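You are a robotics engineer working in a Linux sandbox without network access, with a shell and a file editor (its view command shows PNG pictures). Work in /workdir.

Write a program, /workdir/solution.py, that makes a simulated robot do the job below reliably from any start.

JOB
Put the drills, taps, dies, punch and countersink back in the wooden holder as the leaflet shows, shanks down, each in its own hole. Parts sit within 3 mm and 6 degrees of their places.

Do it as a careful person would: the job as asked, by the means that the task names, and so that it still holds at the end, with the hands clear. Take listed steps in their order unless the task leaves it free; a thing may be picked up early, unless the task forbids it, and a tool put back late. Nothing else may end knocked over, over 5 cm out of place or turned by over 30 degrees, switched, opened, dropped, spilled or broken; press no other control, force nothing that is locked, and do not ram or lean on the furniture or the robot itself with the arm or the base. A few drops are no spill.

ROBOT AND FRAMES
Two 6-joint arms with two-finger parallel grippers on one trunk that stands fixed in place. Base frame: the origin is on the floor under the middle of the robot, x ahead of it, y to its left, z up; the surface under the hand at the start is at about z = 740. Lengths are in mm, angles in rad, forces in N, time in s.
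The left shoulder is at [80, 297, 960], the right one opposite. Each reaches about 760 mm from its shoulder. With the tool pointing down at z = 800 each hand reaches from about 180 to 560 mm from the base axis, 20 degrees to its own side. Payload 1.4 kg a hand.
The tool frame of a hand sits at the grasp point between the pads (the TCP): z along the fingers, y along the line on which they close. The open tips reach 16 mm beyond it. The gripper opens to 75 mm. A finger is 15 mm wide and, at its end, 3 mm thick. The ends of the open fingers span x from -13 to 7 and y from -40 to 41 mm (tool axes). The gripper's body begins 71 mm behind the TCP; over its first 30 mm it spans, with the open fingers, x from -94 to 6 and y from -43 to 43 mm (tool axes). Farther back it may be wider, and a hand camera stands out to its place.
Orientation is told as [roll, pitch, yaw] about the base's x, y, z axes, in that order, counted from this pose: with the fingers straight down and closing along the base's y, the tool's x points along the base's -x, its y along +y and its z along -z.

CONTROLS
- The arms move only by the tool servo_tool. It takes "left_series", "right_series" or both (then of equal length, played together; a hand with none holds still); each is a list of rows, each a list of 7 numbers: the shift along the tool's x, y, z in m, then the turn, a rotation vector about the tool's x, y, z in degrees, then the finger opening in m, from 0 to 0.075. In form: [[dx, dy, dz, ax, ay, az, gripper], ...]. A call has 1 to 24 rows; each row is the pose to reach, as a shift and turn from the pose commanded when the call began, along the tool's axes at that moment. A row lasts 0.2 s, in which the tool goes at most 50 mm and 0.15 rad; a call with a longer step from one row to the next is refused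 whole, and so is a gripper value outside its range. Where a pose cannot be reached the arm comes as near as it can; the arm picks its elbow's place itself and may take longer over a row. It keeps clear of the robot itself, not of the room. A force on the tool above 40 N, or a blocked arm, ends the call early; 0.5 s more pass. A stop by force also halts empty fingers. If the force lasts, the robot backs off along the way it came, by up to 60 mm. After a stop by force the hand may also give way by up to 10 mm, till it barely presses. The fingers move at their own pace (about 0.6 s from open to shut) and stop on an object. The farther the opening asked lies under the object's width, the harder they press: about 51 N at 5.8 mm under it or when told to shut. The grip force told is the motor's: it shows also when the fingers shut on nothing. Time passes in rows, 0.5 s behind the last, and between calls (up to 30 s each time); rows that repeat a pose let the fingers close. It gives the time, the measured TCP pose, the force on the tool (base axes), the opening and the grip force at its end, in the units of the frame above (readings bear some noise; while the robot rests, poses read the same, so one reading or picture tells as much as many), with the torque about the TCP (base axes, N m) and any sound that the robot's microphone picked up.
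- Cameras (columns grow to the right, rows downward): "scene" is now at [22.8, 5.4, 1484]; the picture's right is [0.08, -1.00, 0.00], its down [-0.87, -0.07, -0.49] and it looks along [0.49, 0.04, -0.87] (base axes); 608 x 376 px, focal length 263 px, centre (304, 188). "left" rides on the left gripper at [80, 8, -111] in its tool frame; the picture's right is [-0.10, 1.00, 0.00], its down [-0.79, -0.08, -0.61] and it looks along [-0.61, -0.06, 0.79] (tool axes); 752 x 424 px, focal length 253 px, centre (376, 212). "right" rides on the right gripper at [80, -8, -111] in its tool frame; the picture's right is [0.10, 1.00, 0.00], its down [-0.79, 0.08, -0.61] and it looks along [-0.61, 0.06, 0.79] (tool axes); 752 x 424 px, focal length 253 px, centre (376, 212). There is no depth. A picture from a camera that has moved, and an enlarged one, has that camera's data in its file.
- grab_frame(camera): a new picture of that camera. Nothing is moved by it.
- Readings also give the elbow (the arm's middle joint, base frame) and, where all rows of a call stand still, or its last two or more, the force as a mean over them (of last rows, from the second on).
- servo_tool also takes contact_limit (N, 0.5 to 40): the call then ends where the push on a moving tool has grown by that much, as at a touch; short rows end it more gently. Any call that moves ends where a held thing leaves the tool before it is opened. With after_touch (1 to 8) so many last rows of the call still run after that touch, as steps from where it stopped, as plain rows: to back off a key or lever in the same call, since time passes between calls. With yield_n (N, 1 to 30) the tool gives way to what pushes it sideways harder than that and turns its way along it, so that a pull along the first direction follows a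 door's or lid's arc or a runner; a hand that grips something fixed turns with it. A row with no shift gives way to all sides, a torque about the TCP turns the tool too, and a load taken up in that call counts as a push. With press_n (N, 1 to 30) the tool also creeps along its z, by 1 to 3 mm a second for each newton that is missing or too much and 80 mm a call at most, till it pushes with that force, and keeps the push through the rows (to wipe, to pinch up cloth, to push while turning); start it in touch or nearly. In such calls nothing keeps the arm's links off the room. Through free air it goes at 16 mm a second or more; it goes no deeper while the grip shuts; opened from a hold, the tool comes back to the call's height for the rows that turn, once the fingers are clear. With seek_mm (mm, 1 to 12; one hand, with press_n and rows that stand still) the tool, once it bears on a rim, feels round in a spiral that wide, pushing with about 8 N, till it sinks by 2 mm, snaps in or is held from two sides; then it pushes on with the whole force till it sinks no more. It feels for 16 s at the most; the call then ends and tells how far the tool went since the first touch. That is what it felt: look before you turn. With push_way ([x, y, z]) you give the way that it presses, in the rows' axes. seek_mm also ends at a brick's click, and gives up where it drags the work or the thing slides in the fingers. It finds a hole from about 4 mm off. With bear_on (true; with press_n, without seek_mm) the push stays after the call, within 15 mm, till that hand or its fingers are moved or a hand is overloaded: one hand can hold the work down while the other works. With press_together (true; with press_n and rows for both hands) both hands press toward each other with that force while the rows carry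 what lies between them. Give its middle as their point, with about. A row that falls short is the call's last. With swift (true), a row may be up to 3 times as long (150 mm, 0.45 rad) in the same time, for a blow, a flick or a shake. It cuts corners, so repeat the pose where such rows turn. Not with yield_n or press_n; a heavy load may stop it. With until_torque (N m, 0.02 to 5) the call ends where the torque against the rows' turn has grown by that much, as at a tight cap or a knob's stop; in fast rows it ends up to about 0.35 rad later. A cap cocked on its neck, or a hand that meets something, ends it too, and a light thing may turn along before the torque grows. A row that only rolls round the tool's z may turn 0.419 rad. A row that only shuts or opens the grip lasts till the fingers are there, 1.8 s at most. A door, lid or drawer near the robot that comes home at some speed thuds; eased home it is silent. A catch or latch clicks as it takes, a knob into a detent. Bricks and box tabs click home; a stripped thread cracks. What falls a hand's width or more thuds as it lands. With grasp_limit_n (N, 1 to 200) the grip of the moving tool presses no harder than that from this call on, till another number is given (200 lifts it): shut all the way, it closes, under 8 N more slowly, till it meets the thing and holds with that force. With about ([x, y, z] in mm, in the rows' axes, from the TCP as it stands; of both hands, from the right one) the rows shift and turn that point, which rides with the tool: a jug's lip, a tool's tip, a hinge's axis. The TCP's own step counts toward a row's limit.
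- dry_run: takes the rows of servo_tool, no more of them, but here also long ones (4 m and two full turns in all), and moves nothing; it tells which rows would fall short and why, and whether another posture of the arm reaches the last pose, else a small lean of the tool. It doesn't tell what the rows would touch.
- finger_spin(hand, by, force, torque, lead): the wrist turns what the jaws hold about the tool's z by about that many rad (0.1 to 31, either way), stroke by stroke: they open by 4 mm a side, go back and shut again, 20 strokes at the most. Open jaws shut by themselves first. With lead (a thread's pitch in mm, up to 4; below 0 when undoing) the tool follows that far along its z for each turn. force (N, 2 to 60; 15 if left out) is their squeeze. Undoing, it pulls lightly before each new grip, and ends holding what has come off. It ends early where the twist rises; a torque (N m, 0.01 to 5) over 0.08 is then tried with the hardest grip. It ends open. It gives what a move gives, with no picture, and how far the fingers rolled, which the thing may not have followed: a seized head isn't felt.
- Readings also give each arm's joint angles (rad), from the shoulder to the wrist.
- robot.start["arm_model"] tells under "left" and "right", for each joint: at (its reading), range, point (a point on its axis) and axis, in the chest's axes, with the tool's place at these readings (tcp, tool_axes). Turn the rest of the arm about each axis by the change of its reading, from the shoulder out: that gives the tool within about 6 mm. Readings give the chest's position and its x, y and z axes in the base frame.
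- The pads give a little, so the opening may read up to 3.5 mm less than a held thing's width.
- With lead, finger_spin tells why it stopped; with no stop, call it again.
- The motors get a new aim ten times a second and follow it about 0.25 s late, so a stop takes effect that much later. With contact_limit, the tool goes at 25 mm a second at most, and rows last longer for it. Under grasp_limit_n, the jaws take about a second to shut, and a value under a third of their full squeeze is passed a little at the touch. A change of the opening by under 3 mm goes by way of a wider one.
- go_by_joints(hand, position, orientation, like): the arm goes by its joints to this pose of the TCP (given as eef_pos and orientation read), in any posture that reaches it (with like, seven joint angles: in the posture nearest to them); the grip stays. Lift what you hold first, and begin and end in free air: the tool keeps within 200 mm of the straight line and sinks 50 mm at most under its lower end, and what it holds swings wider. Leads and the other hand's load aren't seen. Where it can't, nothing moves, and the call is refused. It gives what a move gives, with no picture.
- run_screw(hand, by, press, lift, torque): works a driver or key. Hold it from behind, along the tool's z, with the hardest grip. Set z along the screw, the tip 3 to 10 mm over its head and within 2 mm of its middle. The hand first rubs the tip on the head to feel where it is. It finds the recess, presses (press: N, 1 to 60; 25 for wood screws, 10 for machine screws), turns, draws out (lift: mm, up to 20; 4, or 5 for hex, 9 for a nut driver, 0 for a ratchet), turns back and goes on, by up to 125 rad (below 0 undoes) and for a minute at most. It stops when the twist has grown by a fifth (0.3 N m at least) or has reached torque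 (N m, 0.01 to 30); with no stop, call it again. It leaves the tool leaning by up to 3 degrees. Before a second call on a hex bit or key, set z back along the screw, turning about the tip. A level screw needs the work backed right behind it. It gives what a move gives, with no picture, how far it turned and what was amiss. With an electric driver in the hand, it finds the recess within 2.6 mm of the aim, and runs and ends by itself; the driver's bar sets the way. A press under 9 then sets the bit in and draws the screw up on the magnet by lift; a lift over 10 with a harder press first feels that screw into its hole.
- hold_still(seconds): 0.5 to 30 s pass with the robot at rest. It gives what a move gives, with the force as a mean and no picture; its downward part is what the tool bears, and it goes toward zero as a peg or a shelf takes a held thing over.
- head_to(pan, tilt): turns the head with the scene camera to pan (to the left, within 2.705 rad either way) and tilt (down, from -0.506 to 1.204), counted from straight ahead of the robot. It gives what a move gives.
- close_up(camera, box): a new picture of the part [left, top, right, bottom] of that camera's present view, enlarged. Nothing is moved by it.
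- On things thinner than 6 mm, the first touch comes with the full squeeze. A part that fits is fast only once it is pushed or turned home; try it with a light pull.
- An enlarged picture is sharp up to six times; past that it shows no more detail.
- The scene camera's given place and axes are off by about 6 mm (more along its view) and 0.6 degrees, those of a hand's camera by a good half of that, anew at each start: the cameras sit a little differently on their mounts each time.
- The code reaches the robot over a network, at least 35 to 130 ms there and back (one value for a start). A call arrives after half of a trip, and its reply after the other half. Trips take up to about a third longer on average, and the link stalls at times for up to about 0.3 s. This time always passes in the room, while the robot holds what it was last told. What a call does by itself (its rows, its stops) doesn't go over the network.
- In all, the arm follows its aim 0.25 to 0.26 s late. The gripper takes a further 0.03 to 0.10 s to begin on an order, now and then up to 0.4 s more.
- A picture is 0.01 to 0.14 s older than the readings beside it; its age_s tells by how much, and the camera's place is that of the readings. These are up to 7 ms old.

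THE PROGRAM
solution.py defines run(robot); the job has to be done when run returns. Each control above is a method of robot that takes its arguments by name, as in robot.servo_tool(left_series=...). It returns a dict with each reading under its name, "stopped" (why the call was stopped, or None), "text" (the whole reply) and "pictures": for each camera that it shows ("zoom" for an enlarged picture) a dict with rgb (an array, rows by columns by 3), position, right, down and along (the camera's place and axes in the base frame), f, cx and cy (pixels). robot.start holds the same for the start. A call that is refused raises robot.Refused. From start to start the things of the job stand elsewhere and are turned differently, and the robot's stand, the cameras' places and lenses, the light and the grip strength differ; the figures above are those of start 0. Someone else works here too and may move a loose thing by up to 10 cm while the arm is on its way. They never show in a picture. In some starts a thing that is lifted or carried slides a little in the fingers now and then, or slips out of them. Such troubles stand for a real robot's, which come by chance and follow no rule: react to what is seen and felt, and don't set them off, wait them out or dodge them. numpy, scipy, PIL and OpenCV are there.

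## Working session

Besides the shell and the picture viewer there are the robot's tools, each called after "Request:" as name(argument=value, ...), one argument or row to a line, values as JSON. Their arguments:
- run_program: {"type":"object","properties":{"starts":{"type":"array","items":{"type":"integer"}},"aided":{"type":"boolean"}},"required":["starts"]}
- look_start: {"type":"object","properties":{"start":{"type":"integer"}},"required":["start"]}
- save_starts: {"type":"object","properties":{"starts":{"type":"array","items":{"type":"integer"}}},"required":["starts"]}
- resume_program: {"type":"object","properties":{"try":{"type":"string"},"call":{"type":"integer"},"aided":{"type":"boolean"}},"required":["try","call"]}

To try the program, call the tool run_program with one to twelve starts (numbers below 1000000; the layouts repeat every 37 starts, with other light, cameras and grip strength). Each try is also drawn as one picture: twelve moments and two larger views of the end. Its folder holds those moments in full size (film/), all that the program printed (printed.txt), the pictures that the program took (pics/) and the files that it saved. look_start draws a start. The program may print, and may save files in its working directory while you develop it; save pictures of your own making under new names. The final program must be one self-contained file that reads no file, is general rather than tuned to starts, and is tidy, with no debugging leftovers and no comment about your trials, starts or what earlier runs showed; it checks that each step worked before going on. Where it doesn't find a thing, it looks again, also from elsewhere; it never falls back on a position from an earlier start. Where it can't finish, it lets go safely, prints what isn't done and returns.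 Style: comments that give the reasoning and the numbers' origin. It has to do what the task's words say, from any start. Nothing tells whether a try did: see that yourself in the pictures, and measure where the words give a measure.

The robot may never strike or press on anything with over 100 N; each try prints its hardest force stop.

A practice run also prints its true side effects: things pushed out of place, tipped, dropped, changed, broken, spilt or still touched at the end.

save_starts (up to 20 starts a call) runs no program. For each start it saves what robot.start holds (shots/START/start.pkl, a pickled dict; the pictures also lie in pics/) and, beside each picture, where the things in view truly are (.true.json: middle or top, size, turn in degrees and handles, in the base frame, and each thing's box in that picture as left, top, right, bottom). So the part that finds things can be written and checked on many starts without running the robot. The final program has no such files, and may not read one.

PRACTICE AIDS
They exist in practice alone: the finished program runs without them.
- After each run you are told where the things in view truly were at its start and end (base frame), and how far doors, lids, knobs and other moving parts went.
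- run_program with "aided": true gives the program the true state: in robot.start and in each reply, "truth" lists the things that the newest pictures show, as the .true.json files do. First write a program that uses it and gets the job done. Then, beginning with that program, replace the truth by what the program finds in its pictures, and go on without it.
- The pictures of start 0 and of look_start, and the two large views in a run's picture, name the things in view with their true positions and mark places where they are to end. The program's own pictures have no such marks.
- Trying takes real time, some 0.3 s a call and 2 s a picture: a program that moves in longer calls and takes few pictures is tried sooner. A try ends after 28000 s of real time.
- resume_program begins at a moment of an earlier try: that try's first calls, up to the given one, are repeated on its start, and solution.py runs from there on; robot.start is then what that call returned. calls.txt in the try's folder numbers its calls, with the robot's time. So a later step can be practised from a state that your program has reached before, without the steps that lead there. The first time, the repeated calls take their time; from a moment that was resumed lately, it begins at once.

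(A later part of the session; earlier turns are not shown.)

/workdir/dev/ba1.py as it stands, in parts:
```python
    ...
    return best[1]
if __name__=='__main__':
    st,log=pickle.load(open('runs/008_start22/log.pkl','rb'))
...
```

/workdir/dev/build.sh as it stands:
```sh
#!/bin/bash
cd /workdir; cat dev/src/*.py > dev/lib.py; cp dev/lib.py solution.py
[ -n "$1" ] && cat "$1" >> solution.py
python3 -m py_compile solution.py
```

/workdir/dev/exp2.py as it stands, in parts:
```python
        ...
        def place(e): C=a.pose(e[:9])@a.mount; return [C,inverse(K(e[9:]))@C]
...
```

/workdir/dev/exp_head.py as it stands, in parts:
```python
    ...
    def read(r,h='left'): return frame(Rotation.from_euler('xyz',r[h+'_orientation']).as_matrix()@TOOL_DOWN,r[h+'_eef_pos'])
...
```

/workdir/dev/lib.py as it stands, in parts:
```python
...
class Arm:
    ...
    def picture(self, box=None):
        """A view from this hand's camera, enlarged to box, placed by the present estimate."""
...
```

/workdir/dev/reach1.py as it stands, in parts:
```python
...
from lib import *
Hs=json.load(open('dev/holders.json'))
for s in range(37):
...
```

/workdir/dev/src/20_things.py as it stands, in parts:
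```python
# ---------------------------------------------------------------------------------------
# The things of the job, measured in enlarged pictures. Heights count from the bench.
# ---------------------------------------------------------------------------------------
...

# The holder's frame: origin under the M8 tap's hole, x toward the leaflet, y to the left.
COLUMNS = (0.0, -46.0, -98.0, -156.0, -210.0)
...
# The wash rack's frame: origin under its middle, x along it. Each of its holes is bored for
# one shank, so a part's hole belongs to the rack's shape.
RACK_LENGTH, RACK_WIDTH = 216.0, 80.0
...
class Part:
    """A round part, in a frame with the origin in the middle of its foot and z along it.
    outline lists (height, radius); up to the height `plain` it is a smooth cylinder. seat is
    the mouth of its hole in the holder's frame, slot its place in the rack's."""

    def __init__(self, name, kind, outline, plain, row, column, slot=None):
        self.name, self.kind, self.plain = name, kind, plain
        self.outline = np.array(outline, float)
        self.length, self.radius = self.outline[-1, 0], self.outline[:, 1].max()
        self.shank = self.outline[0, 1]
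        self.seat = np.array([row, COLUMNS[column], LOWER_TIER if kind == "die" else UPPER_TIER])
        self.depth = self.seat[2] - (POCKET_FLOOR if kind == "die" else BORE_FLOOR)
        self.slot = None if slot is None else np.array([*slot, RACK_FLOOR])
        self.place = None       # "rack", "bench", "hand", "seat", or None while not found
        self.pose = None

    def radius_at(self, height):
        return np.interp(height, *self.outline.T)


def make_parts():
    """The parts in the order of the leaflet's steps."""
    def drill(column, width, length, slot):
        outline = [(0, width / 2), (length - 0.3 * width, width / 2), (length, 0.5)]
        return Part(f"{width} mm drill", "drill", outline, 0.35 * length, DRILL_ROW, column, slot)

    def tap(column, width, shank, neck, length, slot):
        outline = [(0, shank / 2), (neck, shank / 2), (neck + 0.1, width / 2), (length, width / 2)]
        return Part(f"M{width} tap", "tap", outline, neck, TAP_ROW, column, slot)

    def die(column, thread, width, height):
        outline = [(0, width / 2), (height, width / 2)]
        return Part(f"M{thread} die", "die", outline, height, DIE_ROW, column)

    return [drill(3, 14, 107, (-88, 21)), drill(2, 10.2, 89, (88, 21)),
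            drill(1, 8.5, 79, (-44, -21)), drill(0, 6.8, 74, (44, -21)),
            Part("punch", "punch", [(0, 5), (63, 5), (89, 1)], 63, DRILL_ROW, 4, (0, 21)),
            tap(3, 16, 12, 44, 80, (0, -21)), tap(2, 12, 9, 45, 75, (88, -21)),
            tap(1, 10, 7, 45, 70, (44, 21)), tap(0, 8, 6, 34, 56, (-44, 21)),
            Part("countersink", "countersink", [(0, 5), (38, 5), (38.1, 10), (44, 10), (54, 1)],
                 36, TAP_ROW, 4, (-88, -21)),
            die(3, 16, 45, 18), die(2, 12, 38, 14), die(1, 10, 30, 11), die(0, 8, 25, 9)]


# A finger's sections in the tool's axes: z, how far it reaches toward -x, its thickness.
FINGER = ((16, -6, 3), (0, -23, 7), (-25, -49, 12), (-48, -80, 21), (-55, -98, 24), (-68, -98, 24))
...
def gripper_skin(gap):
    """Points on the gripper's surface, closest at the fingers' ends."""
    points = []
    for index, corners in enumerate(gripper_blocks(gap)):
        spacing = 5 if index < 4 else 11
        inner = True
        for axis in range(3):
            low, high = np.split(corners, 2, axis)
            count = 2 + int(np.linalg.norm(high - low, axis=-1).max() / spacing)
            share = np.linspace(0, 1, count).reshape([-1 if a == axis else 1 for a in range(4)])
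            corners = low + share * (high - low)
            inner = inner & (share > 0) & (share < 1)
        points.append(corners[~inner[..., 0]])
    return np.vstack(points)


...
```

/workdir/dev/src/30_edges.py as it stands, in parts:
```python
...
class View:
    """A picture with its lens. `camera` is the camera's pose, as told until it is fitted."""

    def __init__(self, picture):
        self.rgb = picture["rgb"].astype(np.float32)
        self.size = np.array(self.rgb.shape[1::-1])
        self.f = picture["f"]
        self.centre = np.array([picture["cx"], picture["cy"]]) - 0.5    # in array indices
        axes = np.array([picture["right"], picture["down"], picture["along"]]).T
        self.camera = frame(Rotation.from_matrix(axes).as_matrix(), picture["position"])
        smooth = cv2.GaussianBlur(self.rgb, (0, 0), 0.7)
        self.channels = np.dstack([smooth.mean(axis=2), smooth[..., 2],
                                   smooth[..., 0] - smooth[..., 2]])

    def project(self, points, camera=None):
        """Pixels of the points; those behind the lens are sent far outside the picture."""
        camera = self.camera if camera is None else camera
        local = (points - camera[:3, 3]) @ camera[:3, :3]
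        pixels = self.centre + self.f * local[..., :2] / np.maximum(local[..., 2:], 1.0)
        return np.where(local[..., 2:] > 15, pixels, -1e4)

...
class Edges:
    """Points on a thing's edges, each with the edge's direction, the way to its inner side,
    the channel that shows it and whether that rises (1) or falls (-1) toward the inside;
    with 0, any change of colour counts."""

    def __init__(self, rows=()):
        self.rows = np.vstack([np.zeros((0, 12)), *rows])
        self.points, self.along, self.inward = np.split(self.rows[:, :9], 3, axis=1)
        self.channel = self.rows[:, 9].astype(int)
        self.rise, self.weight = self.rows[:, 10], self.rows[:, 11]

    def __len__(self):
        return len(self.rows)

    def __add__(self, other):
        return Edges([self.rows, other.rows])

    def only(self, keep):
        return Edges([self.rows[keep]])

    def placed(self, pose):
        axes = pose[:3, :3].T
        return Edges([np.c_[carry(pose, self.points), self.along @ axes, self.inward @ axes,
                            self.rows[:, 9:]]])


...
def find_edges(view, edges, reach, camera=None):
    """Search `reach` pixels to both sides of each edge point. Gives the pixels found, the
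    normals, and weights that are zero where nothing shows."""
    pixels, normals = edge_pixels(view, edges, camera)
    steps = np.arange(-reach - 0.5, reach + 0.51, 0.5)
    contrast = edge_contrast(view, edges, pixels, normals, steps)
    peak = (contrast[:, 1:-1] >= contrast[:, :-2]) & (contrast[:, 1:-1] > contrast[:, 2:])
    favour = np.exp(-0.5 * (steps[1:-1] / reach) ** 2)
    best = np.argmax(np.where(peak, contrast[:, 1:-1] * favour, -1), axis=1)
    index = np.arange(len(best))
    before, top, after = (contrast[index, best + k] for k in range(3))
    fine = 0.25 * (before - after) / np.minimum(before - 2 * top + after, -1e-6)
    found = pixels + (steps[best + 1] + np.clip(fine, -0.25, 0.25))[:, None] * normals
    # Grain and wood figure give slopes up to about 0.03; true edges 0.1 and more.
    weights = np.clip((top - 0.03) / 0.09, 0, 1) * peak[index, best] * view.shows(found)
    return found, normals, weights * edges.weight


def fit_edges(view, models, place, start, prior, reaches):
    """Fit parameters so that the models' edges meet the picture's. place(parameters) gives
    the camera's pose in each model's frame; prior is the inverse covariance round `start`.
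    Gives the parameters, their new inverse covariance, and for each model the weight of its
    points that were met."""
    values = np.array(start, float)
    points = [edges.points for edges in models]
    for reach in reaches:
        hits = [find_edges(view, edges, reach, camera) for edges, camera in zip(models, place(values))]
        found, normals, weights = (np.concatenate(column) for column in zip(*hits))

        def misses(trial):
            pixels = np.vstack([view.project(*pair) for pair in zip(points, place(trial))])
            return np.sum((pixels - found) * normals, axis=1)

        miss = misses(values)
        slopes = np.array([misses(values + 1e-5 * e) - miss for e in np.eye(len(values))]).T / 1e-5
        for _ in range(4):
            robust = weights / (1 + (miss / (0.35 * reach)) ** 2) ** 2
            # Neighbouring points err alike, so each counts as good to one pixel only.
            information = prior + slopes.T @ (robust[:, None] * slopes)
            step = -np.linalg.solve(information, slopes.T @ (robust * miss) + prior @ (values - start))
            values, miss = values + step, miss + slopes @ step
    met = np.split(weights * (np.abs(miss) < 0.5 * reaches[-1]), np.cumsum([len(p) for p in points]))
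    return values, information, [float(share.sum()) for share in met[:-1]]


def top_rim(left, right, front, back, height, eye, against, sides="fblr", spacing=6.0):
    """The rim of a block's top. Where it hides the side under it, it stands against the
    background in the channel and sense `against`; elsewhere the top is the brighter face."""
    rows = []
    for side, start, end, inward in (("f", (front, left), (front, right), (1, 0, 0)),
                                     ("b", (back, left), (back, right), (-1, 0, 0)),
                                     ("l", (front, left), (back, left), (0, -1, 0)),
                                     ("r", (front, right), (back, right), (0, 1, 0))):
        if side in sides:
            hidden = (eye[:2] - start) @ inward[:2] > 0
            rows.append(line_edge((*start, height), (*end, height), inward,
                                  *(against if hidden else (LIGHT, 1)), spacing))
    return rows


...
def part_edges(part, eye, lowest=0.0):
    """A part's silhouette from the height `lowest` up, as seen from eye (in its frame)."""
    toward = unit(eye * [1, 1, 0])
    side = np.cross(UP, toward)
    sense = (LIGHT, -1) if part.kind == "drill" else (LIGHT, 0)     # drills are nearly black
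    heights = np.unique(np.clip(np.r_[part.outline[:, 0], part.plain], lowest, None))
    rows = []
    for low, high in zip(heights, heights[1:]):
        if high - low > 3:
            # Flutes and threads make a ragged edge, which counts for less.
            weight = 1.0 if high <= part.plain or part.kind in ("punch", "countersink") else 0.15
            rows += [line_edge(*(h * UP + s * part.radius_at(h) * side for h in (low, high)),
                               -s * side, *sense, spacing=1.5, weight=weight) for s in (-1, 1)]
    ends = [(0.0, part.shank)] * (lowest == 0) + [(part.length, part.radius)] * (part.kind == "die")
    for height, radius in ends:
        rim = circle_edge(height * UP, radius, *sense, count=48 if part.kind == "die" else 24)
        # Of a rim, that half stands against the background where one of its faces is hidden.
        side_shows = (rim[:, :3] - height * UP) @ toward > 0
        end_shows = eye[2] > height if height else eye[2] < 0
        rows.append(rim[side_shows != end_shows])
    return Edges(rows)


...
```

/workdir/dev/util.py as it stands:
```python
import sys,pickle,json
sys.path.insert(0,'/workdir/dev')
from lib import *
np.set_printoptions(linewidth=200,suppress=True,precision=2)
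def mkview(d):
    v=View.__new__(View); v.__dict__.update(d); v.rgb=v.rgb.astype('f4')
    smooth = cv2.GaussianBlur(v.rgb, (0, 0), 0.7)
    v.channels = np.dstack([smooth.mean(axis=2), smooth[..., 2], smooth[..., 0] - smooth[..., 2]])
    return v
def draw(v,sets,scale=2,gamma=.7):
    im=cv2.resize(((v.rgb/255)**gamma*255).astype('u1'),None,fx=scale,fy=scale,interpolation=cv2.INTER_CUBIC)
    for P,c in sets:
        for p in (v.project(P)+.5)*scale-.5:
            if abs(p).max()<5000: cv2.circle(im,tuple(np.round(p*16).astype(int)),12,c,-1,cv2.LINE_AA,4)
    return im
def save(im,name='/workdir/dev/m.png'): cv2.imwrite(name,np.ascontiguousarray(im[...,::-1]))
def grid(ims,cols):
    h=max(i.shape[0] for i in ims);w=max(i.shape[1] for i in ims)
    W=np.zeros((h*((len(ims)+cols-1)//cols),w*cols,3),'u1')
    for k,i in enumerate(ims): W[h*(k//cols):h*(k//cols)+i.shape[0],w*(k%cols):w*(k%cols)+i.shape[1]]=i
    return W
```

```bash
cd /workdir
cat > dev/src/10_geometry.py <<'EOF'
from functools import lru_cache

import cv2
import numpy as np
from scipy.linalg import block_diag
from scipy.spatial import ConvexHull
from scipy.spatial.transform import Rotation

UP = np.array([0.0, 0.0, 1.0])
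TOOL_DOWN = np.diag([-1.0, 1.0, -1.0])      # the tool's axes at orientation zero


# ---------------------------------------------------------------------------------------
# Poses (4 x 4 matrices, lengths in mm) and convex solids
# ---------------------------------------------------------------------------------------

def frame(axes=None, origin=(0, 0, 0)):
    pose = np.eye(4)
    if axes is not None:
        pose[:3, :3] = axes
    pose[:3, 3] = origin
    return pose


def turn(vector):
    return cv2.Rodrigues(np.asarray(vector, float))[0]


def turn_vector(axes):
    return Rotation.from_matrix(axes).as_rotvec()


def inverse(pose):
    return frame(pose[:3, :3].T, -pose[:3, :3].T @ pose[:3, 3])


def carry(pose, points):
    return np.asarray(points, float) @ pose[:3, :3].T + pose[:3, 3]


def flat_frame(x, y, z, yaw=0.0):
    return frame(turn([0, 0, yaw]), (x, y, z))


def flat_frames(spots, yaws):
    """flat_frame() for rows of (x, y, z) and their yaws."""
    poses = np.tile(np.eye(4), (len(spots), 1, 1))
    poses[:, 0, 0] = poses[:, 1, 1] = np.cos(yaws)
    poses[:, 1, 0], poses[:, 0, 1] = np.sin(yaws), -np.sin(yaws)
    poses[:, :3, 3] = spots
    return poses


def bearing(vectors):
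    return np.arctan2(vectors[..., 1], vectors[..., 0])


def nudged(pose, step):
    """The pose shifted by step[:3] and turned about its origin by step[3:] (base axes)."""
    return frame(turn(step[3:]) @ pose[:3, :3], pose[:3, 3] + step[:3])


def offset(pose, target):
    """The step that nudged() needs to take pose to target."""
    return np.r_[target[:3, 3] - pose[:3, 3], turn_vector(target[:3, :3] @ pose[:3, :3].T)]


def shifted(pose, shift):
    return frame(pose[:3, :3], pose[:3, 3] + shift)


def hand_axes(heading, lean):
    """Tool axes with level jaws: the fingers lean by `lean` degrees from straight down
    toward `heading` (degrees from the base's x); the camera trails behind them."""
    return turn([0, 0, np.radians(heading)]) @ turn([0, -np.radians(lean), 0]) @ TOOL_DOWN


def unit(vectors):
    return vectors / np.maximum(np.linalg.norm(vectors, axis=-1, keepdims=True), 1e-9)


def norm(vector):
    return float(np.linalg.norm(vector))


def lattice(*axes):
    """All combinations of the axes' values, as rows."""
    return np.stack(np.meshgrid(*axes, indexing="ij"), -1).reshape(-1, len(axes)).astype(float)


def steps(half, step):
    """Values from -half to half, zero among them."""
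    count = int(half / step + 1e-6)
    return step * np.arange(-count, count + 1)


class Solid:
    """The convex hull of some corners, kept as its faces' planes."""

    def __init__(self, corners):
        self.corners = np.reshape(corners, (-1, 3))
        planes = np.unique(ConvexHull(self.corners).equations.round(4), axis=0)
        self.normals, self.levels = planes[:, :3], planes[:, 3]
        self.low, self.high = self.corners.min(axis=0), self.corners.max(axis=0)

    def clearance(self, points, enough):
        """The points' least distance from it (a little too small at its edges), up to `enough`."""
        near = points[np.all((points > self.low - enough) & (points < self.high + enough), axis=1)]
        return (near @ self.normals.T + self.levels).max(axis=1).min(initial=enough)

    def hides(self, eye, points, margin=1.0):
        """Whether the lines of sight to the points pass through it, widened by margin."""
        outside = self.normals @ eye + self.levels - margin
        rate = (points - eye) @ self.normals.T
        crossing = -outside / np.where(np.abs(rate) < 1e-9, 1e-9, rate)
        enters = np.where(rate < 0, crossing, 0).max(axis=1)
        return enters < np.where(rate >= 0, crossing, 1).min(axis=1).clip(max=1)


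EOF
cat > dev/src/20_edges.py <<'EOF'
# ---------------------------------------------------------------------------------------
# Pictures, and matching known edges to them
# ---------------------------------------------------------------------------------------

LIGHT, BLUE, WARM = 0, 1, 2     # channels: brightness, blue (paper on wood), red less blue
ANY = (LIGHT, 0)                # an edge that may show as any change of colour


class View:
    """A picture with its lens. `camera` is the camera's pose, as told until it is fitted."""

    def __init__(self, picture):
        self.rgb = picture["rgb"].astype(np.float32)
        self.size = np.array(self.rgb.shape[1::-1])
        self.f = picture["f"]
        self.centre = np.array([picture["cx"], picture["cy"]]) - 0.5    # in array indices
        axes = np.array([picture["right"], picture["down"], picture["along"]]).T
        self.camera = frame(Rotation.from_matrix(axes).as_matrix(), picture["position"])
        smooth = cv2.GaussianBlur(self.rgb, (0, 0), 0.7)
        self.channels = np.dstack([smooth.mean(axis=2), smooth[..., 2],
                                   smooth[..., 0] - smooth[..., 2]])
        self.covered = np.zeros(self.rgb.shape[:2], np.uint8)

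    @property
    def eye(self):
        return self.camera[:3, 3]

    def project(self, points, camera=None):
        """Pixels of the points; those behind the lens are sent far outside the picture."""
        camera = self.camera if camera is None else camera
        local = (points - camera[:3, 3]) @ camera[:3, :3]
        pixels = self.centre + self.f * local[..., :2] / np.maximum(local[..., 2:], 1.0)
        return np.where(local[..., 2:] > 15, pixels, -1e4)

    def shows(self, pixels, margin=2):
        return np.all((pixels >= margin) & (pixels < self.size - 1 - margin), axis=-1)

    def cover(self, corners):
        """Mark what a convex body hides, so that scan() leaves it out."""
        outline = self.project(corners)
        outline = outline[outline[:, 0] > -1e4].round().astype(np.int32)
        if len(outline) > 2:
            cv2.fillConvexPoly(self.covered, cv2.convexHull(outline), 1)

    def sample(self, pixels):
        if not len(pixels):
            return np.zeros(pixels.shape[:-1] + (3,))
        return cv2.remap(self.channels, pixels.astype(np.float32), None, cv2.INTER_LINEAR,
                         borderMode=cv2.BORDER_REPLICATE)


class Edges:
    """Points on a thing's edges, each with the edge's direction, the way to its inner side,
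    the channel that shows it, whether that rises (1) or falls (-1) toward the inside or may
    do either (0), and a weight."""

    def __init__(self, rows=()):
        self.rows = np.vstack([np.zeros((0, 12)), *rows])
        self.points, self.along, self.inward = np.split(self.rows[:, :9], 3, axis=1)
        self.channel = self.rows[:, 9].astype(int)
        self.rise, self.weight = self.rows[:, 10], self.rows[:, 11]

    def __len__(self):
        return len(self.rows)

    def only(self, keep):
        return Edges([self.rows[keep]])

    def thinned(self, count):
        """About `count` points of equal weight that stand for all."""
        total = np.cumsum(self.weight)
        picks = np.searchsorted(total, (np.arange(count) + 0.5) / count * total[-1])
        return self.only(np.unique(picks))

    def placed(self, pose):
        axes = pose[:3, :3].T
        return Edges([np.c_[carry(pose, self.points), self.along @ axes, self.inward @ axes,
                            self.rows[:, 9:]]])


def edge_rows(points, along, inward, sense, weight):
    same = np.ones((len(points), 1))
    return np.c_[points, same * along, same * inward, same * [*sense, weight]]


def line_edge(start, end, inward, sense, spacing=2.5, weight=1.0):
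    start, end = np.asarray(start, float), np.asarray(end, float)
    count = max(2, int(norm(end - start) / spacing))
    share = (np.arange(count)[:, None] + 1.0) / (count + 1)      # corners are left out
    return edge_rows(start + share * (end - start), unit(end - start), inward, sense, weight)


def circle_edge(centre, radius, sense, count, weight=1.0):
    angle = (np.arange(count) + 0.5) * 2 * np.pi / count
    out = np.c_[np.cos(angle), np.sin(angle), np.zeros(count)]
    return edge_rows(centre + radius * out, np.cross(UP, out), -out, sense, weight)


def contrast(edges, inner, outer):
    """How well pairs of colours (edge points by samples by channels) suit the edges. It is
    taken relative to the brightness, so that light and shade count alike."""
    change = inner - outer
    named = np.take_along_axis(change, edges.channel[:, None, None], 2)[..., 0]
    either = np.hypot(change[..., LIGHT], change[..., WARM])
    rise = edges.rise[:, None]
    return np.where(rise == 0, either, named * rise) / ((inner + outer)[..., LIGHT] / 2 + 20)


def scan(view, edges, poses, width):
    """Score many poses of a thing, from about 0 to 1, by the colours `width` mm to both sides
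    of its edges. That finds it from up to `width` off, as a start for fit_edges()."""
    covered = cv2.dilate(view.covered, np.ones((5, 5), np.uint8))
    colours = np.where(covered[..., None], np.nan, view.channels)
    colours = np.pad(colours, ((1, 1), (1, 1), (0, 0)), constant_values=np.nan)
    lens = np.array([[view.f, 0, view.centre[0] + 1.5], [0, view.f, view.centre[1] + 1.5], [0, 0, 1]])
    lens = lens @ inverse(view.camera)[:3]
    sides = [np.c_[edges.points + s * width * edges.inward, np.ones(len(edges))] for s in (1, -1)]
    scores = []
    for batch in np.array_split(poses, 1 + len(poses) * len(edges) // 200000):
        matrices = (lens @ batch).transpose(1, 2, 0).astype(np.float32)
        pair = []
        for points in sides:
            across, down, depth = points.astype(np.float32) @ matrices
            depth = np.maximum(depth, 1e-3)
            pair.append(colours[np.clip(down / depth, 0, view.size[1] + 1).astype(int),
                                np.clip(across / depth, 0, view.size[0] + 1).astype(int)])
        # Grain and stains give contrasts of some 0.03; a true edge's is mostly over 0.2.
        fits = np.clip(contrast(edges, *pair) / 0.2, -1, 1) - 0.15 * (edges.rise == 0)[:, None]
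        scores.append(np.nan_to_num(fits).mean(axis=0))
    return np.concatenate(scores)


def find_edges(view, edges, camera, reach):
    """Search `reach` pixels to both sides of each edge point. Gives the pixels found, the
    edges' normals there, how far off they lay, and weights that are zero where nothing shows."""
    pixels = view.project(edges.points, camera)
    along = view.project(edges.points + 0.1 * edges.along, camera) - pixels
    inward = view.project(edges.points + 0.1 * edges.inward, camera) - pixels
    normals = unit(along[:, ::-1] * [1, -1])
    normals *= np.where(np.sum(normals * inward, 1) < 0, -1, 1)[:, None]
    way = steps(reach + 0.5, 0.5)
    spots = pixels[:, None] + way[None, :, None] * normals[:, None]
    slope = contrast(edges, *(view.sample(spots + s * normals[:, None]) for s in (0.75, -0.75)))
    peak = (slope[:, 1:-1] >= slope[:, :-2]) & (slope[:, 1:-1] > slope[:, 2:])
    favour = np.exp(-0.5 * (way[1:-1] / reach) ** 2)
    best = np.argmax(np.where(peak, slope[:, 1:-1] * favour, -1), axis=1)
    index = np.arange(len(best))
    before, top, after = (slope[index, best + k] for k in range(3))
    fine = 0.25 * (before - after) / np.minimum(before - 2 * top + after, -1e-6)
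    off = way[best + 1] + np.clip(fine, -0.25, 0.25)
    found = pixels + off[:, None] * normals
    # Grain and wood figure give slopes up to about 0.03; true edges 0.1 and more.
    weights = np.clip((top - 0.03) / 0.09, 0, 1) * peak[index, best] * view.shows(found)
    return found, normals, off, weights * edges.weight


def fit_edges(view, models, place, start, prior, reaches, guess=None):
    """Fit parameters so that the models' edges meet the picture's. place(parameters) gives
    the camera's pose in each model's frame; prior is the inverse covariance round `start`;
    guess, if given, holds the camera poses from which to search first. Gives the parameters,
    their covariance, and for each model the share of its edges that were met."""
    values = np.array(start, float)
    for reach in reaches:
        cameras, guess = guess or place(values), None
        hits = [find_edges(view, edges, camera, reach) for edges, camera in zip(models, cameras)]
        found, normals, off, weights = (np.concatenate(column) for column in zip(*hits))

        def misses(trial):
            pixels = [view.project(edges.points, camera) for edges, camera in zip(models, place(trial))]
            return np.sum((np.vstack(pixels) - found) * normals, axis=1)

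        miss = misses(values)
        slopes = np.array([misses(values + 1e-5 * e) - miss for e in np.eye(len(values))]).T / 1e-5
        for _ in range(4):
            robust = weights / (1 + (off / (0.35 * reach)) ** 2) ** 2
            # Neighbouring points err alike, so each counts as good to one pixel only.
            information = prior + slopes.T @ (robust[:, None] * slopes)
            step = -np.linalg.solve(information, slopes.T @ (robust * miss) + prior @ (values - start))
            values = values + step
            off = miss = miss + slopes @ step
    met = np.split(weights * (np.abs(miss) < 0.5 * reaches[-1]), np.cumsum([len(m) for m in models]))
    shares = [hits.sum() / max(edges.weight.sum(), 1e-6) for hits, edges in zip(met, models)]
    return values, np.linalg.inv(information), shares


EOF
git init -q 2>/dev/null; mv dev/src/30_edges.py dev/old_30_edges.py; mv dev/src/20_things.py dev/old_20_things.py
cat > dev/src/30_things.py <<'EOF'
# ---------------------------------------------------------------------------------------
# The things of the job, measured in enlarged pictures. Heights count from the bench.
# ---------------------------------------------------------------------------------------

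BENCH_Z = 740.0

# The holder's frame: origin under the M8 tap's hole, x toward the leaflet, y to the left.
COLUMNS = (0.0, -46.0, -98.0, -156.0, -210.0)
DRILL_ROW, TAP_ROW, DIE_ROW = 42.0, 0.0, -48.0
UPPER_TIER, LOWER_TIER = 31.0, 19.0
HOLDER_LEFT, HOLDER_RIGHT = 25.8, -233.9
HOLDER_FRONT, HOLDER_STEP, HOLDER_BACK = -86.0, -20.0, 61.7
CHAMFER = 1.1                               # at the mouth of every hole and pocket
BORE_PLAY, POCKET_PLAY = 0.72, 1.47         # on the diameter
BORE_FLOOR, POCKET_FLOOR = 7.0, 14.0
LABELS = (                                  # x, y, height, size along x, size along y
    *((25.3, y, UPPER_TIER, 9.3, 20.1) for y in COLUMNS[:4]),
    *((-78.2, y, LOWER_TIER, 12.2, 30.1) for y in COLUMNS[:4]),
    (25.3, COLUMNS[4], UPPER_TIER, 9.3, 32.2), (-12.8, COLUMNS[4], UPPER_TIER, 9.3, 22.2))

# The wash rack's frame: origin under its middle, x along it. Each of its holes is bored for
# one shank, so a part's hole belongs to the rack's shape.
RACK_LENGTH, RACK_WIDTH = 216.0, 80.0
RACK_TOP, RACK_FLOOR, RACK_PLAY = 25.0, 5.0, 1.6

# A finger's sections in the tool's axes: z, how far it reaches toward -x, its thickness.
FINGER = ((16, -6, 3), (0, -23, 7), (-25, -49, 12), (-48, -80, 21), (-55, -98, 24), (-68, -98, 24))
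FINGER_BACK = 6.5                           # the straight edge that faces the camera


def block(x, y, z):
    """The 2 x 2 x 2 corners of a box (or one layer of them)."""
    return np.array([[[(a, b, c) for b in y] for a in x] for c in z], float)


def gripper_blocks(gap):
    """The gripper as convex blocks: ten of the fingers, then the body, its two motors, the
    camera and its stalk."""
    blocks = [np.concatenate([block((reach, FINGER_BACK), (s * gap / 2, s * (gap / 2 + thick)), (z,))
                              for z, reach, thick in FINGER[i:i + 2]])
              for i in range(len(FINGER) - 1) for s in (-1, 1)]
    camera = [[[(x, y, z) for y in (-24, 24)] for x, z in pair]
              for pair in (((86, -111), (100, -129)), ((69, -124), (82, -142)))]
    return blocks + [block((-100, 6), (-43, 43), (-62, -92)), block((-77, -17), (-30, 30), (-92, -200)),
                     block((-130, -77), (-30, 30), (-130, -190)), np.array(camera, float),
                     block((-17, 70), (-14, 14), (-118, -134))]


@lru_cache(maxsize=None)
def gripper_solids(gap):
    return [Solid(corners) for corners in gripper_blocks(gap)]


@lru_cache(maxsize=None)
def gripper_skin(gap):
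    """Points on the gripper's surface, closest at the fingers' ends."""
    points = []
    for index, corners in enumerate(gripper_blocks(gap)):
        spacing = 5 if index < 4 else 12
        inner = True
        for axis in range(3):
            low, high = np.split(corners, 2, axis)
            count = 2 + int(np.linalg.norm(high - low, axis=-1).max() / spacing)
            share = np.linspace(0, 1, count).reshape([-1 if a == axis else 1 for a in range(4)])
            corners = low + share * (high - low)
            inner = inner & (share > 0) & (share < 1)
        points.append(corners[~inner[..., 0]])
    return np.vstack(points)


def top_rim(left, right, front, back, height, eye, against, sides="fblr", spacing=6.0):
    """The rim of a block's top. Where it hides the side under it, it stands against the
    background in the sense `against`; elsewhere the top is the brighter face."""
    rows = []
    for side, start, end, inward in (("f", (front, left), (front, right), (1, 0, 0)),
                                     ("b", (back, left), (back, right), (-1, 0, 0)),
                                     ("l", (front, left), (back, left), (0, -1, 0)),
                                     ("r", (front, right), (back, right), (0, 1, 0))):
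        if side in sides:
            hidden = (eye[:2] - start) @ inward[:2] > 0
            rows.append(line_edge((*start, height), (*end, height), inward,
                                  against if hidden else (LIGHT, 1), spacing))
    return rows


def doubt(level, height=0.01, tilt=1e-4, yaw=1e-4):
    """The covariance of a step for nudged(), from standard deviations in mm and rad."""
    return np.diag([level, level, height, tilt, tilt, yaw]) ** 2


class Thing:
    """Something with a pose (None while unknown), that pose's covariance, convex solids, and
    edges(eye), which gives what shows from an eye in its own frame."""
    pose = None
    spread = None
    solids = ()


class Holder(Thing):
    name = "holder"

    def __init__(self, parts):
        self.parts = parts
        width = (HOLDER_RIGHT, HOLDER_LEFT)
        self.solids = [Solid(block((HOLDER_STEP, HOLDER_BACK), width, (0, UPPER_TIER))),
                       Solid(block((HOLDER_FRONT, HOLDER_STEP), width, (0, LOWER_TIER)))]

    def edges(self, eye):
        rows = []
        for x, y, z, deep, wide in LABELS:
            for s in (-1, 1):
                rows += [line_edge((x + s * deep / 2, y - wide / 2, z), (x + s * deep / 2, y + wide / 2, z),
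                                   (-s, 0, 0), (BLUE, 1)),
                         line_edge((x - deep / 2, y + s * wide / 2, z), (x + deep / 2, y + s * wide / 2, z),
                                   (0, -s, 0), (BLUE, 1))]
        for part in self.parts:
            if part.place != "seat":
                play, count = (POCKET_PLAY, 24) if part.kind == "die" else (BORE_PLAY, 16)
                rows.append(circle_edge(part.seat - CHAMFER * UP, part.shank + play / 2, (LIGHT, -1), count))
        sides = (HOLDER_LEFT, HOLDER_RIGHT)
        rows += top_rim(*sides, HOLDER_STEP, HOLDER_BACK, UPPER_TIER, eye, (WARM, 1))
        rows += top_rim(*sides, HOLDER_FRONT, HOLDER_STEP, LOWER_TIER, eye, (WARM, 1), "flr")
        return Edges(rows)

    @staticmethod
    def outline():
        """For a first, coarse search: wood inside its rim and none outside, from any side."""
        above = np.array([-30.0, -100.0, 500.0])
        return Edges(top_rim(HOLDER_LEFT, HOLDER_RIGHT, HOLDER_FRONT, HOLDER_BACK, LOWER_TIER, above,
                             (WARM, 1), spacing=16))


class Rack(Thing):
    name = "rack"

    def __init__(self, parts):
        self.parts = [part for part in parts if part.slot is not None]
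        self.solids = [Solid(block(np.array([-0.5, 0.5]) * RACK_LENGTH, np.array([-0.5, 0.5]) * RACK_WIDTH,
                                   (0, RACK_TOP)))]

    def edges(self, eye):
        rows = top_rim(RACK_WIDTH / 2, -RACK_WIDTH / 2, -RACK_LENGTH / 2, RACK_LENGTH / 2, RACK_TOP,
                       eye, ANY, spacing=4.0)
        for part in self.parts:
            mouth = part.slot + (RACK_TOP - RACK_FLOOR) * UP
            rim = circle_edge(mouth, part.shank + RACK_PLAY / 2, (LIGHT, -1), 12)
            rows.append(rim[(rim[:, :3] - mouth) @ (eye - mouth) > 0] if part.place == "rack" else rim)
        return Edges(rows)


class Part(Thing):
    """A round part, in a frame with the origin in the middle of its foot and z along it.
    outline lists (height, radius); up to the height `plain` it is a smooth cylinder. seat is
    the mouth of its hole in the holder's frame, slot its foot's place in the rack's."""

    def __init__(self, name, kind, outline, plain, row, column, slot=None):
        self.name, self.kind, self.plain = name, kind, plain
        self.outline = np.array(outline, float)
        self.length, self.radius = self.outline[-1, 0], self.outline[:, 1].max()
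        self.shank = self.outline[0, 1]
        self.seat = np.array([row, COLUMNS[column], LOWER_TIER if kind == "die" else UPPER_TIER])
        self.depth = self.seat[2] - (POCKET_FLOOR if kind == "die" else BORE_FLOOR)
        self.slot = None if slot is None else np.array([*slot, RACK_FLOOR])
        self.place = None       # "rack", "bench", "hand", "seat", or None while not found
        self.solids = [Solid(self.rings(self.outline[i:i + 2, 0])) for i in range(len(outline) - 1)
                       if self.outline[i + 1, 0] - self.outline[i, 0] > 1]
        self.skin = self.rings(np.unique(np.r_[self.outline[:, 0], np.arange(0, self.length, 6)]))

    def radius_at(self, height):
        return np.interp(height, *self.outline.T)

    def rings(self, heights):
        angles = np.arange(12) * np.pi / 6
        return np.array([(self.radius_at(h) * np.cos(a), self.radius_at(h) * np.sin(a), h)
                         for h in heights for a in angles])

    def edges(self, eye):
        toward = unit(eye * [1, 1, 0])
        side = np.cross(UP, toward)
        sense = (LIGHT, -1) if self.kind == "drill" else ANY    # drills are nearly black
        heights = np.unique(np.r_[self.outline[:, 0], self.plain])
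        rows = []
        for low, high in zip(heights, heights[1:]):
            if high - low > 3:
                # Flutes and threads make a ragged edge, which counts for less.
                weight = 0.15 if high > self.plain and self.kind in ("drill", "tap") else 1.0
                rows += [line_edge(*(h * UP + s * self.radius_at(h) * side for h in (low, high)),
                                   -s * side, sense, 1.5, weight) for s in (-1, 1)]
        for height in (0.0, self.length) if self.kind == "die" else (0.0,):
            rim = circle_edge(height * UP, self.shank, sense, 48 if self.kind == "die" else 24)
            # A rim stands against the background where just one of its two faces shows.
            side_shows = (rim[:, :3] - height * UP) @ toward > 0
            end_shows = eye[2] > height if height else eye[2] < 0
            rows.append(rim[side_shows != end_shows])
        return Edges(rows)


def make_parts():
    """The parts in the order of the leaflet's steps."""
    def drill(column, width, length, slot):
        outline = [(0, width / 2), (length - 0.3 * width, width / 2), (length, 0.5)]
        return Part(f"{width} mm drill", "drill", outline, 0.35 * length, DRILL_ROW, column, slot)

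    def tap(column, width, shank, neck, length, slot):
        outline = [(0, shank / 2), (neck, shank / 2), (neck + 0.1, width / 2), (length, width / 2)]
        return Part(f"M{width} tap", "tap", outline, neck, TAP_ROW, column, slot)

    def die(column, thread, width, height):
        outline = [(0, width / 2), (height, width / 2)]
        return Part(f"M{thread} die", "die", outline, height, DIE_ROW, column)

    return [drill(3, 14, 107, (-88, 21)), drill(2, 10.2, 89, (88, 21)),
            drill(1, 8.5, 79, (-44, -21)), drill(0, 6.8, 74, (44, -21)),
            Part("punch", "punch", [(0, 5), (63, 5), (89, 1)], 63, DRILL_ROW, 4, (0, 21)),
            tap(3, 16, 12, 44, 80, (0, -21)), tap(2, 12, 9, 45, 75, (88, -21)),
            tap(1, 10, 7, 45, 70, (44, 21)), tap(0, 8, 6, 34, 56, (-44, 21)),
            Part("countersink", "countersink", [(0, 5), (38, 5), (38.1, 10), (44, 10), (54, 1)],
                 38, TAP_ROW, 4, (-88, -21)),
            die(3, 16, 45, 18), die(2, 12, 38, 14), die(1, 10, 30, 11), die(0, 8, 25, 9)]


EOF
python3 - <<'EOF'
s=open('/workdir/dev/src/30_things.py').read()
s=s.replace('''        above = np.array([-30.0, -100.0, 500.0])
        return Edges(top_rim(HOLDER_LEFT, HOLDER_RIGHT, HOLDER_FRONT, HOLDER_BACK, LOWER_TIER, above,
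                             (WARM, 1), spacing=16))''','''        above = np.array([-30.0, -100.0, 500.0])
        return Edges(top_rim(HOLDER_LEFT, HOLDER_RIGHT, HOLDER_FRONT, HOLDER_BACK, LOWER_TIER, above,
                             (WARM, 1), spacing=18))''')
open('/workdir/dev/src/30_things.py','w').write(s)
EOF
dev/build.sh
cat > dev/t3.py <<'EOF'
from util import *
import time
def best_apart(poses,scores,count,apart):
    out=[]
    scores=scores.copy()
    for _ in range(count):
        i=np.argmax(scores); out.append((scores[i],poses[i]))
        scores[np.linalg.norm(poses[:,:2,3]-poses[i,:2,3],axis=1)<apart]=-9
    return out
def find_holder(v,holder):
    g=lattice(np.arange(250,751,8),np.arange(-150,451,8),[BENCH_Z],np.radians(steps(72,4)))
    P=flat_frames(g[:,:3],g[:,3]); sc=scan(v,holder.outline(),P,9)
    res=[]
    for s,p in best_apart(P,sc,5,25):
        E=holder.edges(carry(inverse(p),v.eye))
        g=lattice(steps(24,3),steps(24,3),[0],np.radians(steps(8,1))); c=np.array([-12,-104,0.])
        Q=p@frame(None,c)@flat_frames(g[:,:3],g[:,3])@frame(None,-c); s2=scan(v,E.thinned(200),Q,3.5); q=Q[np.argmax(s2)]
        x,S,sh=fit_edges(v,[E],lambda x:[inverse(nudged(q,x))@v.camera],np.zeros(6),np.linalg.inv(doubt(10,6,.012,.05)),(2,1.5))
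        res.append((s2.max(),sh[0],s,nudged(q,x),q))
    return sorted(res,key=lambda r:-r[0])
if __name__=='__main__':
  Hs=json.load(open('holders.json')); out={}
  for s in range(37):
    st=pickle.load(open(f'../shots/{s}/start.pkl','rb')); v=View(st['pictures']['scene']); h=Holder(make_parts()); t=time.time()
    r=find_holder(v,h); a=r[0]; q=a[4]
    print(s,np.array(a[:3]),q[:2,3].round(),round(np.degrees(bearing(q[:3,0]))),'vs',(q[:2,3]-Hs[str(s)][:2]).round(),'next',[round(float(b[0]),2) for b in r[1:] if norm(b[4][:2,3]-q[:2,3])>10][:1],round(time.time()-t,1))
    out[s]=[*a[3][:2,3],np.degrees(bearing(a[3][:3,0])),float(a[0])]
  json.dump(out,open('holders2.json','w'))
EOF
cd dev; python3 t3.py
```

```text
0 [0.56 0.61 0.52] [402.  80.] 0 vs [ 6. -2.] next [0.28] 1.1
1 [0.29 0.33 0.46] [504.  74.] -1 vs [-4. -4.] next [0.27] 1.3
2 [0.84 0.82 0.92] [366. 414.] 44 vs [ 1. -4.] next [0.48] 1.1
3 [0.83 0.77 0.91] [504. 270.] 0 vs [-0.  0.] next [0.48] 1.0
4 [0.56 0.56 0.53] [404. 128.] -1 vs [10. -2.] next [0.24] 0.9
5 [0.44 0.45 0.5 ] [446. 196.] 1 vs [-4. -0.] next [0.23] 0.9
6 [0.26 0.17 0.42] [458. 235.] 5 vs [-16.  53.] next [0.26] 1.0
7 [0.33 0.35 0.42] [443.  96.] 1 vs [-1. -2.] next [0.24] 1.0
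8 [0.76 0.73 0.6 ] [559. 138.] 0 vs [-3. -0.] next [0.43] 1.2
9 [0.37 0.38 0.4 ] [450. 130.] -1 vs [ 0. -0.] next [0.28] 1.1
10 [0.9  0.83 0.55] [546.  81.] -1 vs [-0. 11.] next [] 1.1
11 [0.43 0.44 0.5 ] [453. 131.] 0 vs [-1. -5.] next [0.28] 1.1
12 [0.93 0.89 0.98] [599.  82.] 0 vs [-3.  2.] next [0.51] 0.9
13 [0.31 0.35 0.38] [405.  87.] 0 vs [  5. -15.] next [0.21] 1.2
14 [0.57 0.52 0.49] [498. 144.] 1 vs [-6.  2.] next [0.33] 1.1
15 [0.93 0.86 0.76] [496. 171.] 0 vs [ 8. 17.] next [] 1.2
16 [0.93 0.87 0.6 ] [399. 188.] 0 vs [-3. -2.] next [0.52] 1.2
17 [0.53 0.55 0.61] [402. 138.] 0 vs [ 6. -2.] next [0.29] 1.5
18 [0.55 0.52 0.69] [502.  95.] -1 vs [ 2. -1.] next [0.33] 1.0
19 [0.36 0.4  0.44] [445. 130.] -2 vs [ 3. -2.] next [0.21] 1.5
20 [0.46 0.5  0.61] [495. 129.] 0 vs [-1.  3.] next [0.33] 1.1
21 [0.87 0.87 0.66] [585.  83.] 0 vs [-5.  1.] next [0.51] 1.2
22 [0.92 0.86 0.52] [529. 140.] 0 vs [-7.  2.] next [0.49] 1.4
23 [0.92 0.82 0.61] [553. 142.] 0 vs [-3.  2.] next [0.56] 1.1
24 [0.41 0.42 0.5 ] [550. 146.] -1 vs [-0. 14.] next [0.26] 0.9
25 [0.93 0.79 0.58] [601.  86.] 0 vs [-3.  4.] next [0.53] 1.1
26 [0.87 0.84 0.97] [556. 130.] 0 vs [-2. -2.] next [0.54] 1.2
27 [0.59 0.54 0.69] [495. 104.] 1 vs [-3.  0.] next [0.42] 1.0
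28 [0.48 0.45 0.48] [445.  96.] -1 vs [3. 8.] next [0.35] 1.0
29 [0.92 0.77 0.98] [516.  95.] -1 vs [-0.  5.] next [0.54] 1.0
30 [0.37 0.41 0.52] [439. 132.] 1 vs [-3. -2.] next [0.26] 1.1
31 [0.43 0.43 0.46] [511.  90.] 0 vs [-5.  2.] next [0.18] 1.0
32 [0.9  0.85 0.9 ] [593.  95.] 0 vs [-1.  9.] next [0.54] 1.3
33 [0.83 0.79 0.6 ] [552. 132.] 1 vs [-4.  2.] next [0.51] 1.0
34 [0.73 0.68 0.5 ] [556. 130.] 0 vs [-2. -2.] next [0.41] 1.4
35 [0.47 0.45 0.48] [493.  78.] -1 vs [-3. -4.] next [0.27] 1.0
36 [0.37 0.4  0.36] [486. 138.] -1 vs [-6. -2.] next [0.19] 1.1
```

```bash
cd /workdir/dev && cat > t4.py <<'EOF'
from util import *
log=pickle.load(open('/workdir/runs/013_start22/log.pkl','rb'))
ims=[]
for l in log:
    if l[3]=='fingers':
        v=mkview(l[0]); g=l[1]; T=l[2]; print(g,inverse(T)@v.camera)
        P=[]
        for b in gripper_blocks(g)[:4]:
            for a in range(3):
                lo,hi=np.split(b,2,a)
                P+=[(lo+t*(hi-lo)).reshape(-1,3) for t in np.linspace(0,1,25)]
        im=draw(v,[(carry(T,np.vstack(P)),(0,255,0))],2,.45); ims.append(im[320:,:])
save(grid(ims,1))
EOF
python3 t4.py
```

```text
60.0 [[  -0.1    -0.79   -0.61   80.88]
 [   1.     -0.08   -0.06    7.82]
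 [   0.     -0.61    0.79 -110.95]
 [   0.      0.      0.      1.  ]]
25.1 [[  -0.1    -0.79   -0.61   80.88]
 [   1.     -0.08   -0.06    7.82]
 [   0.     -0.61    0.79 -110.95]
 [   0.      0.      0.      1.  ]]
```

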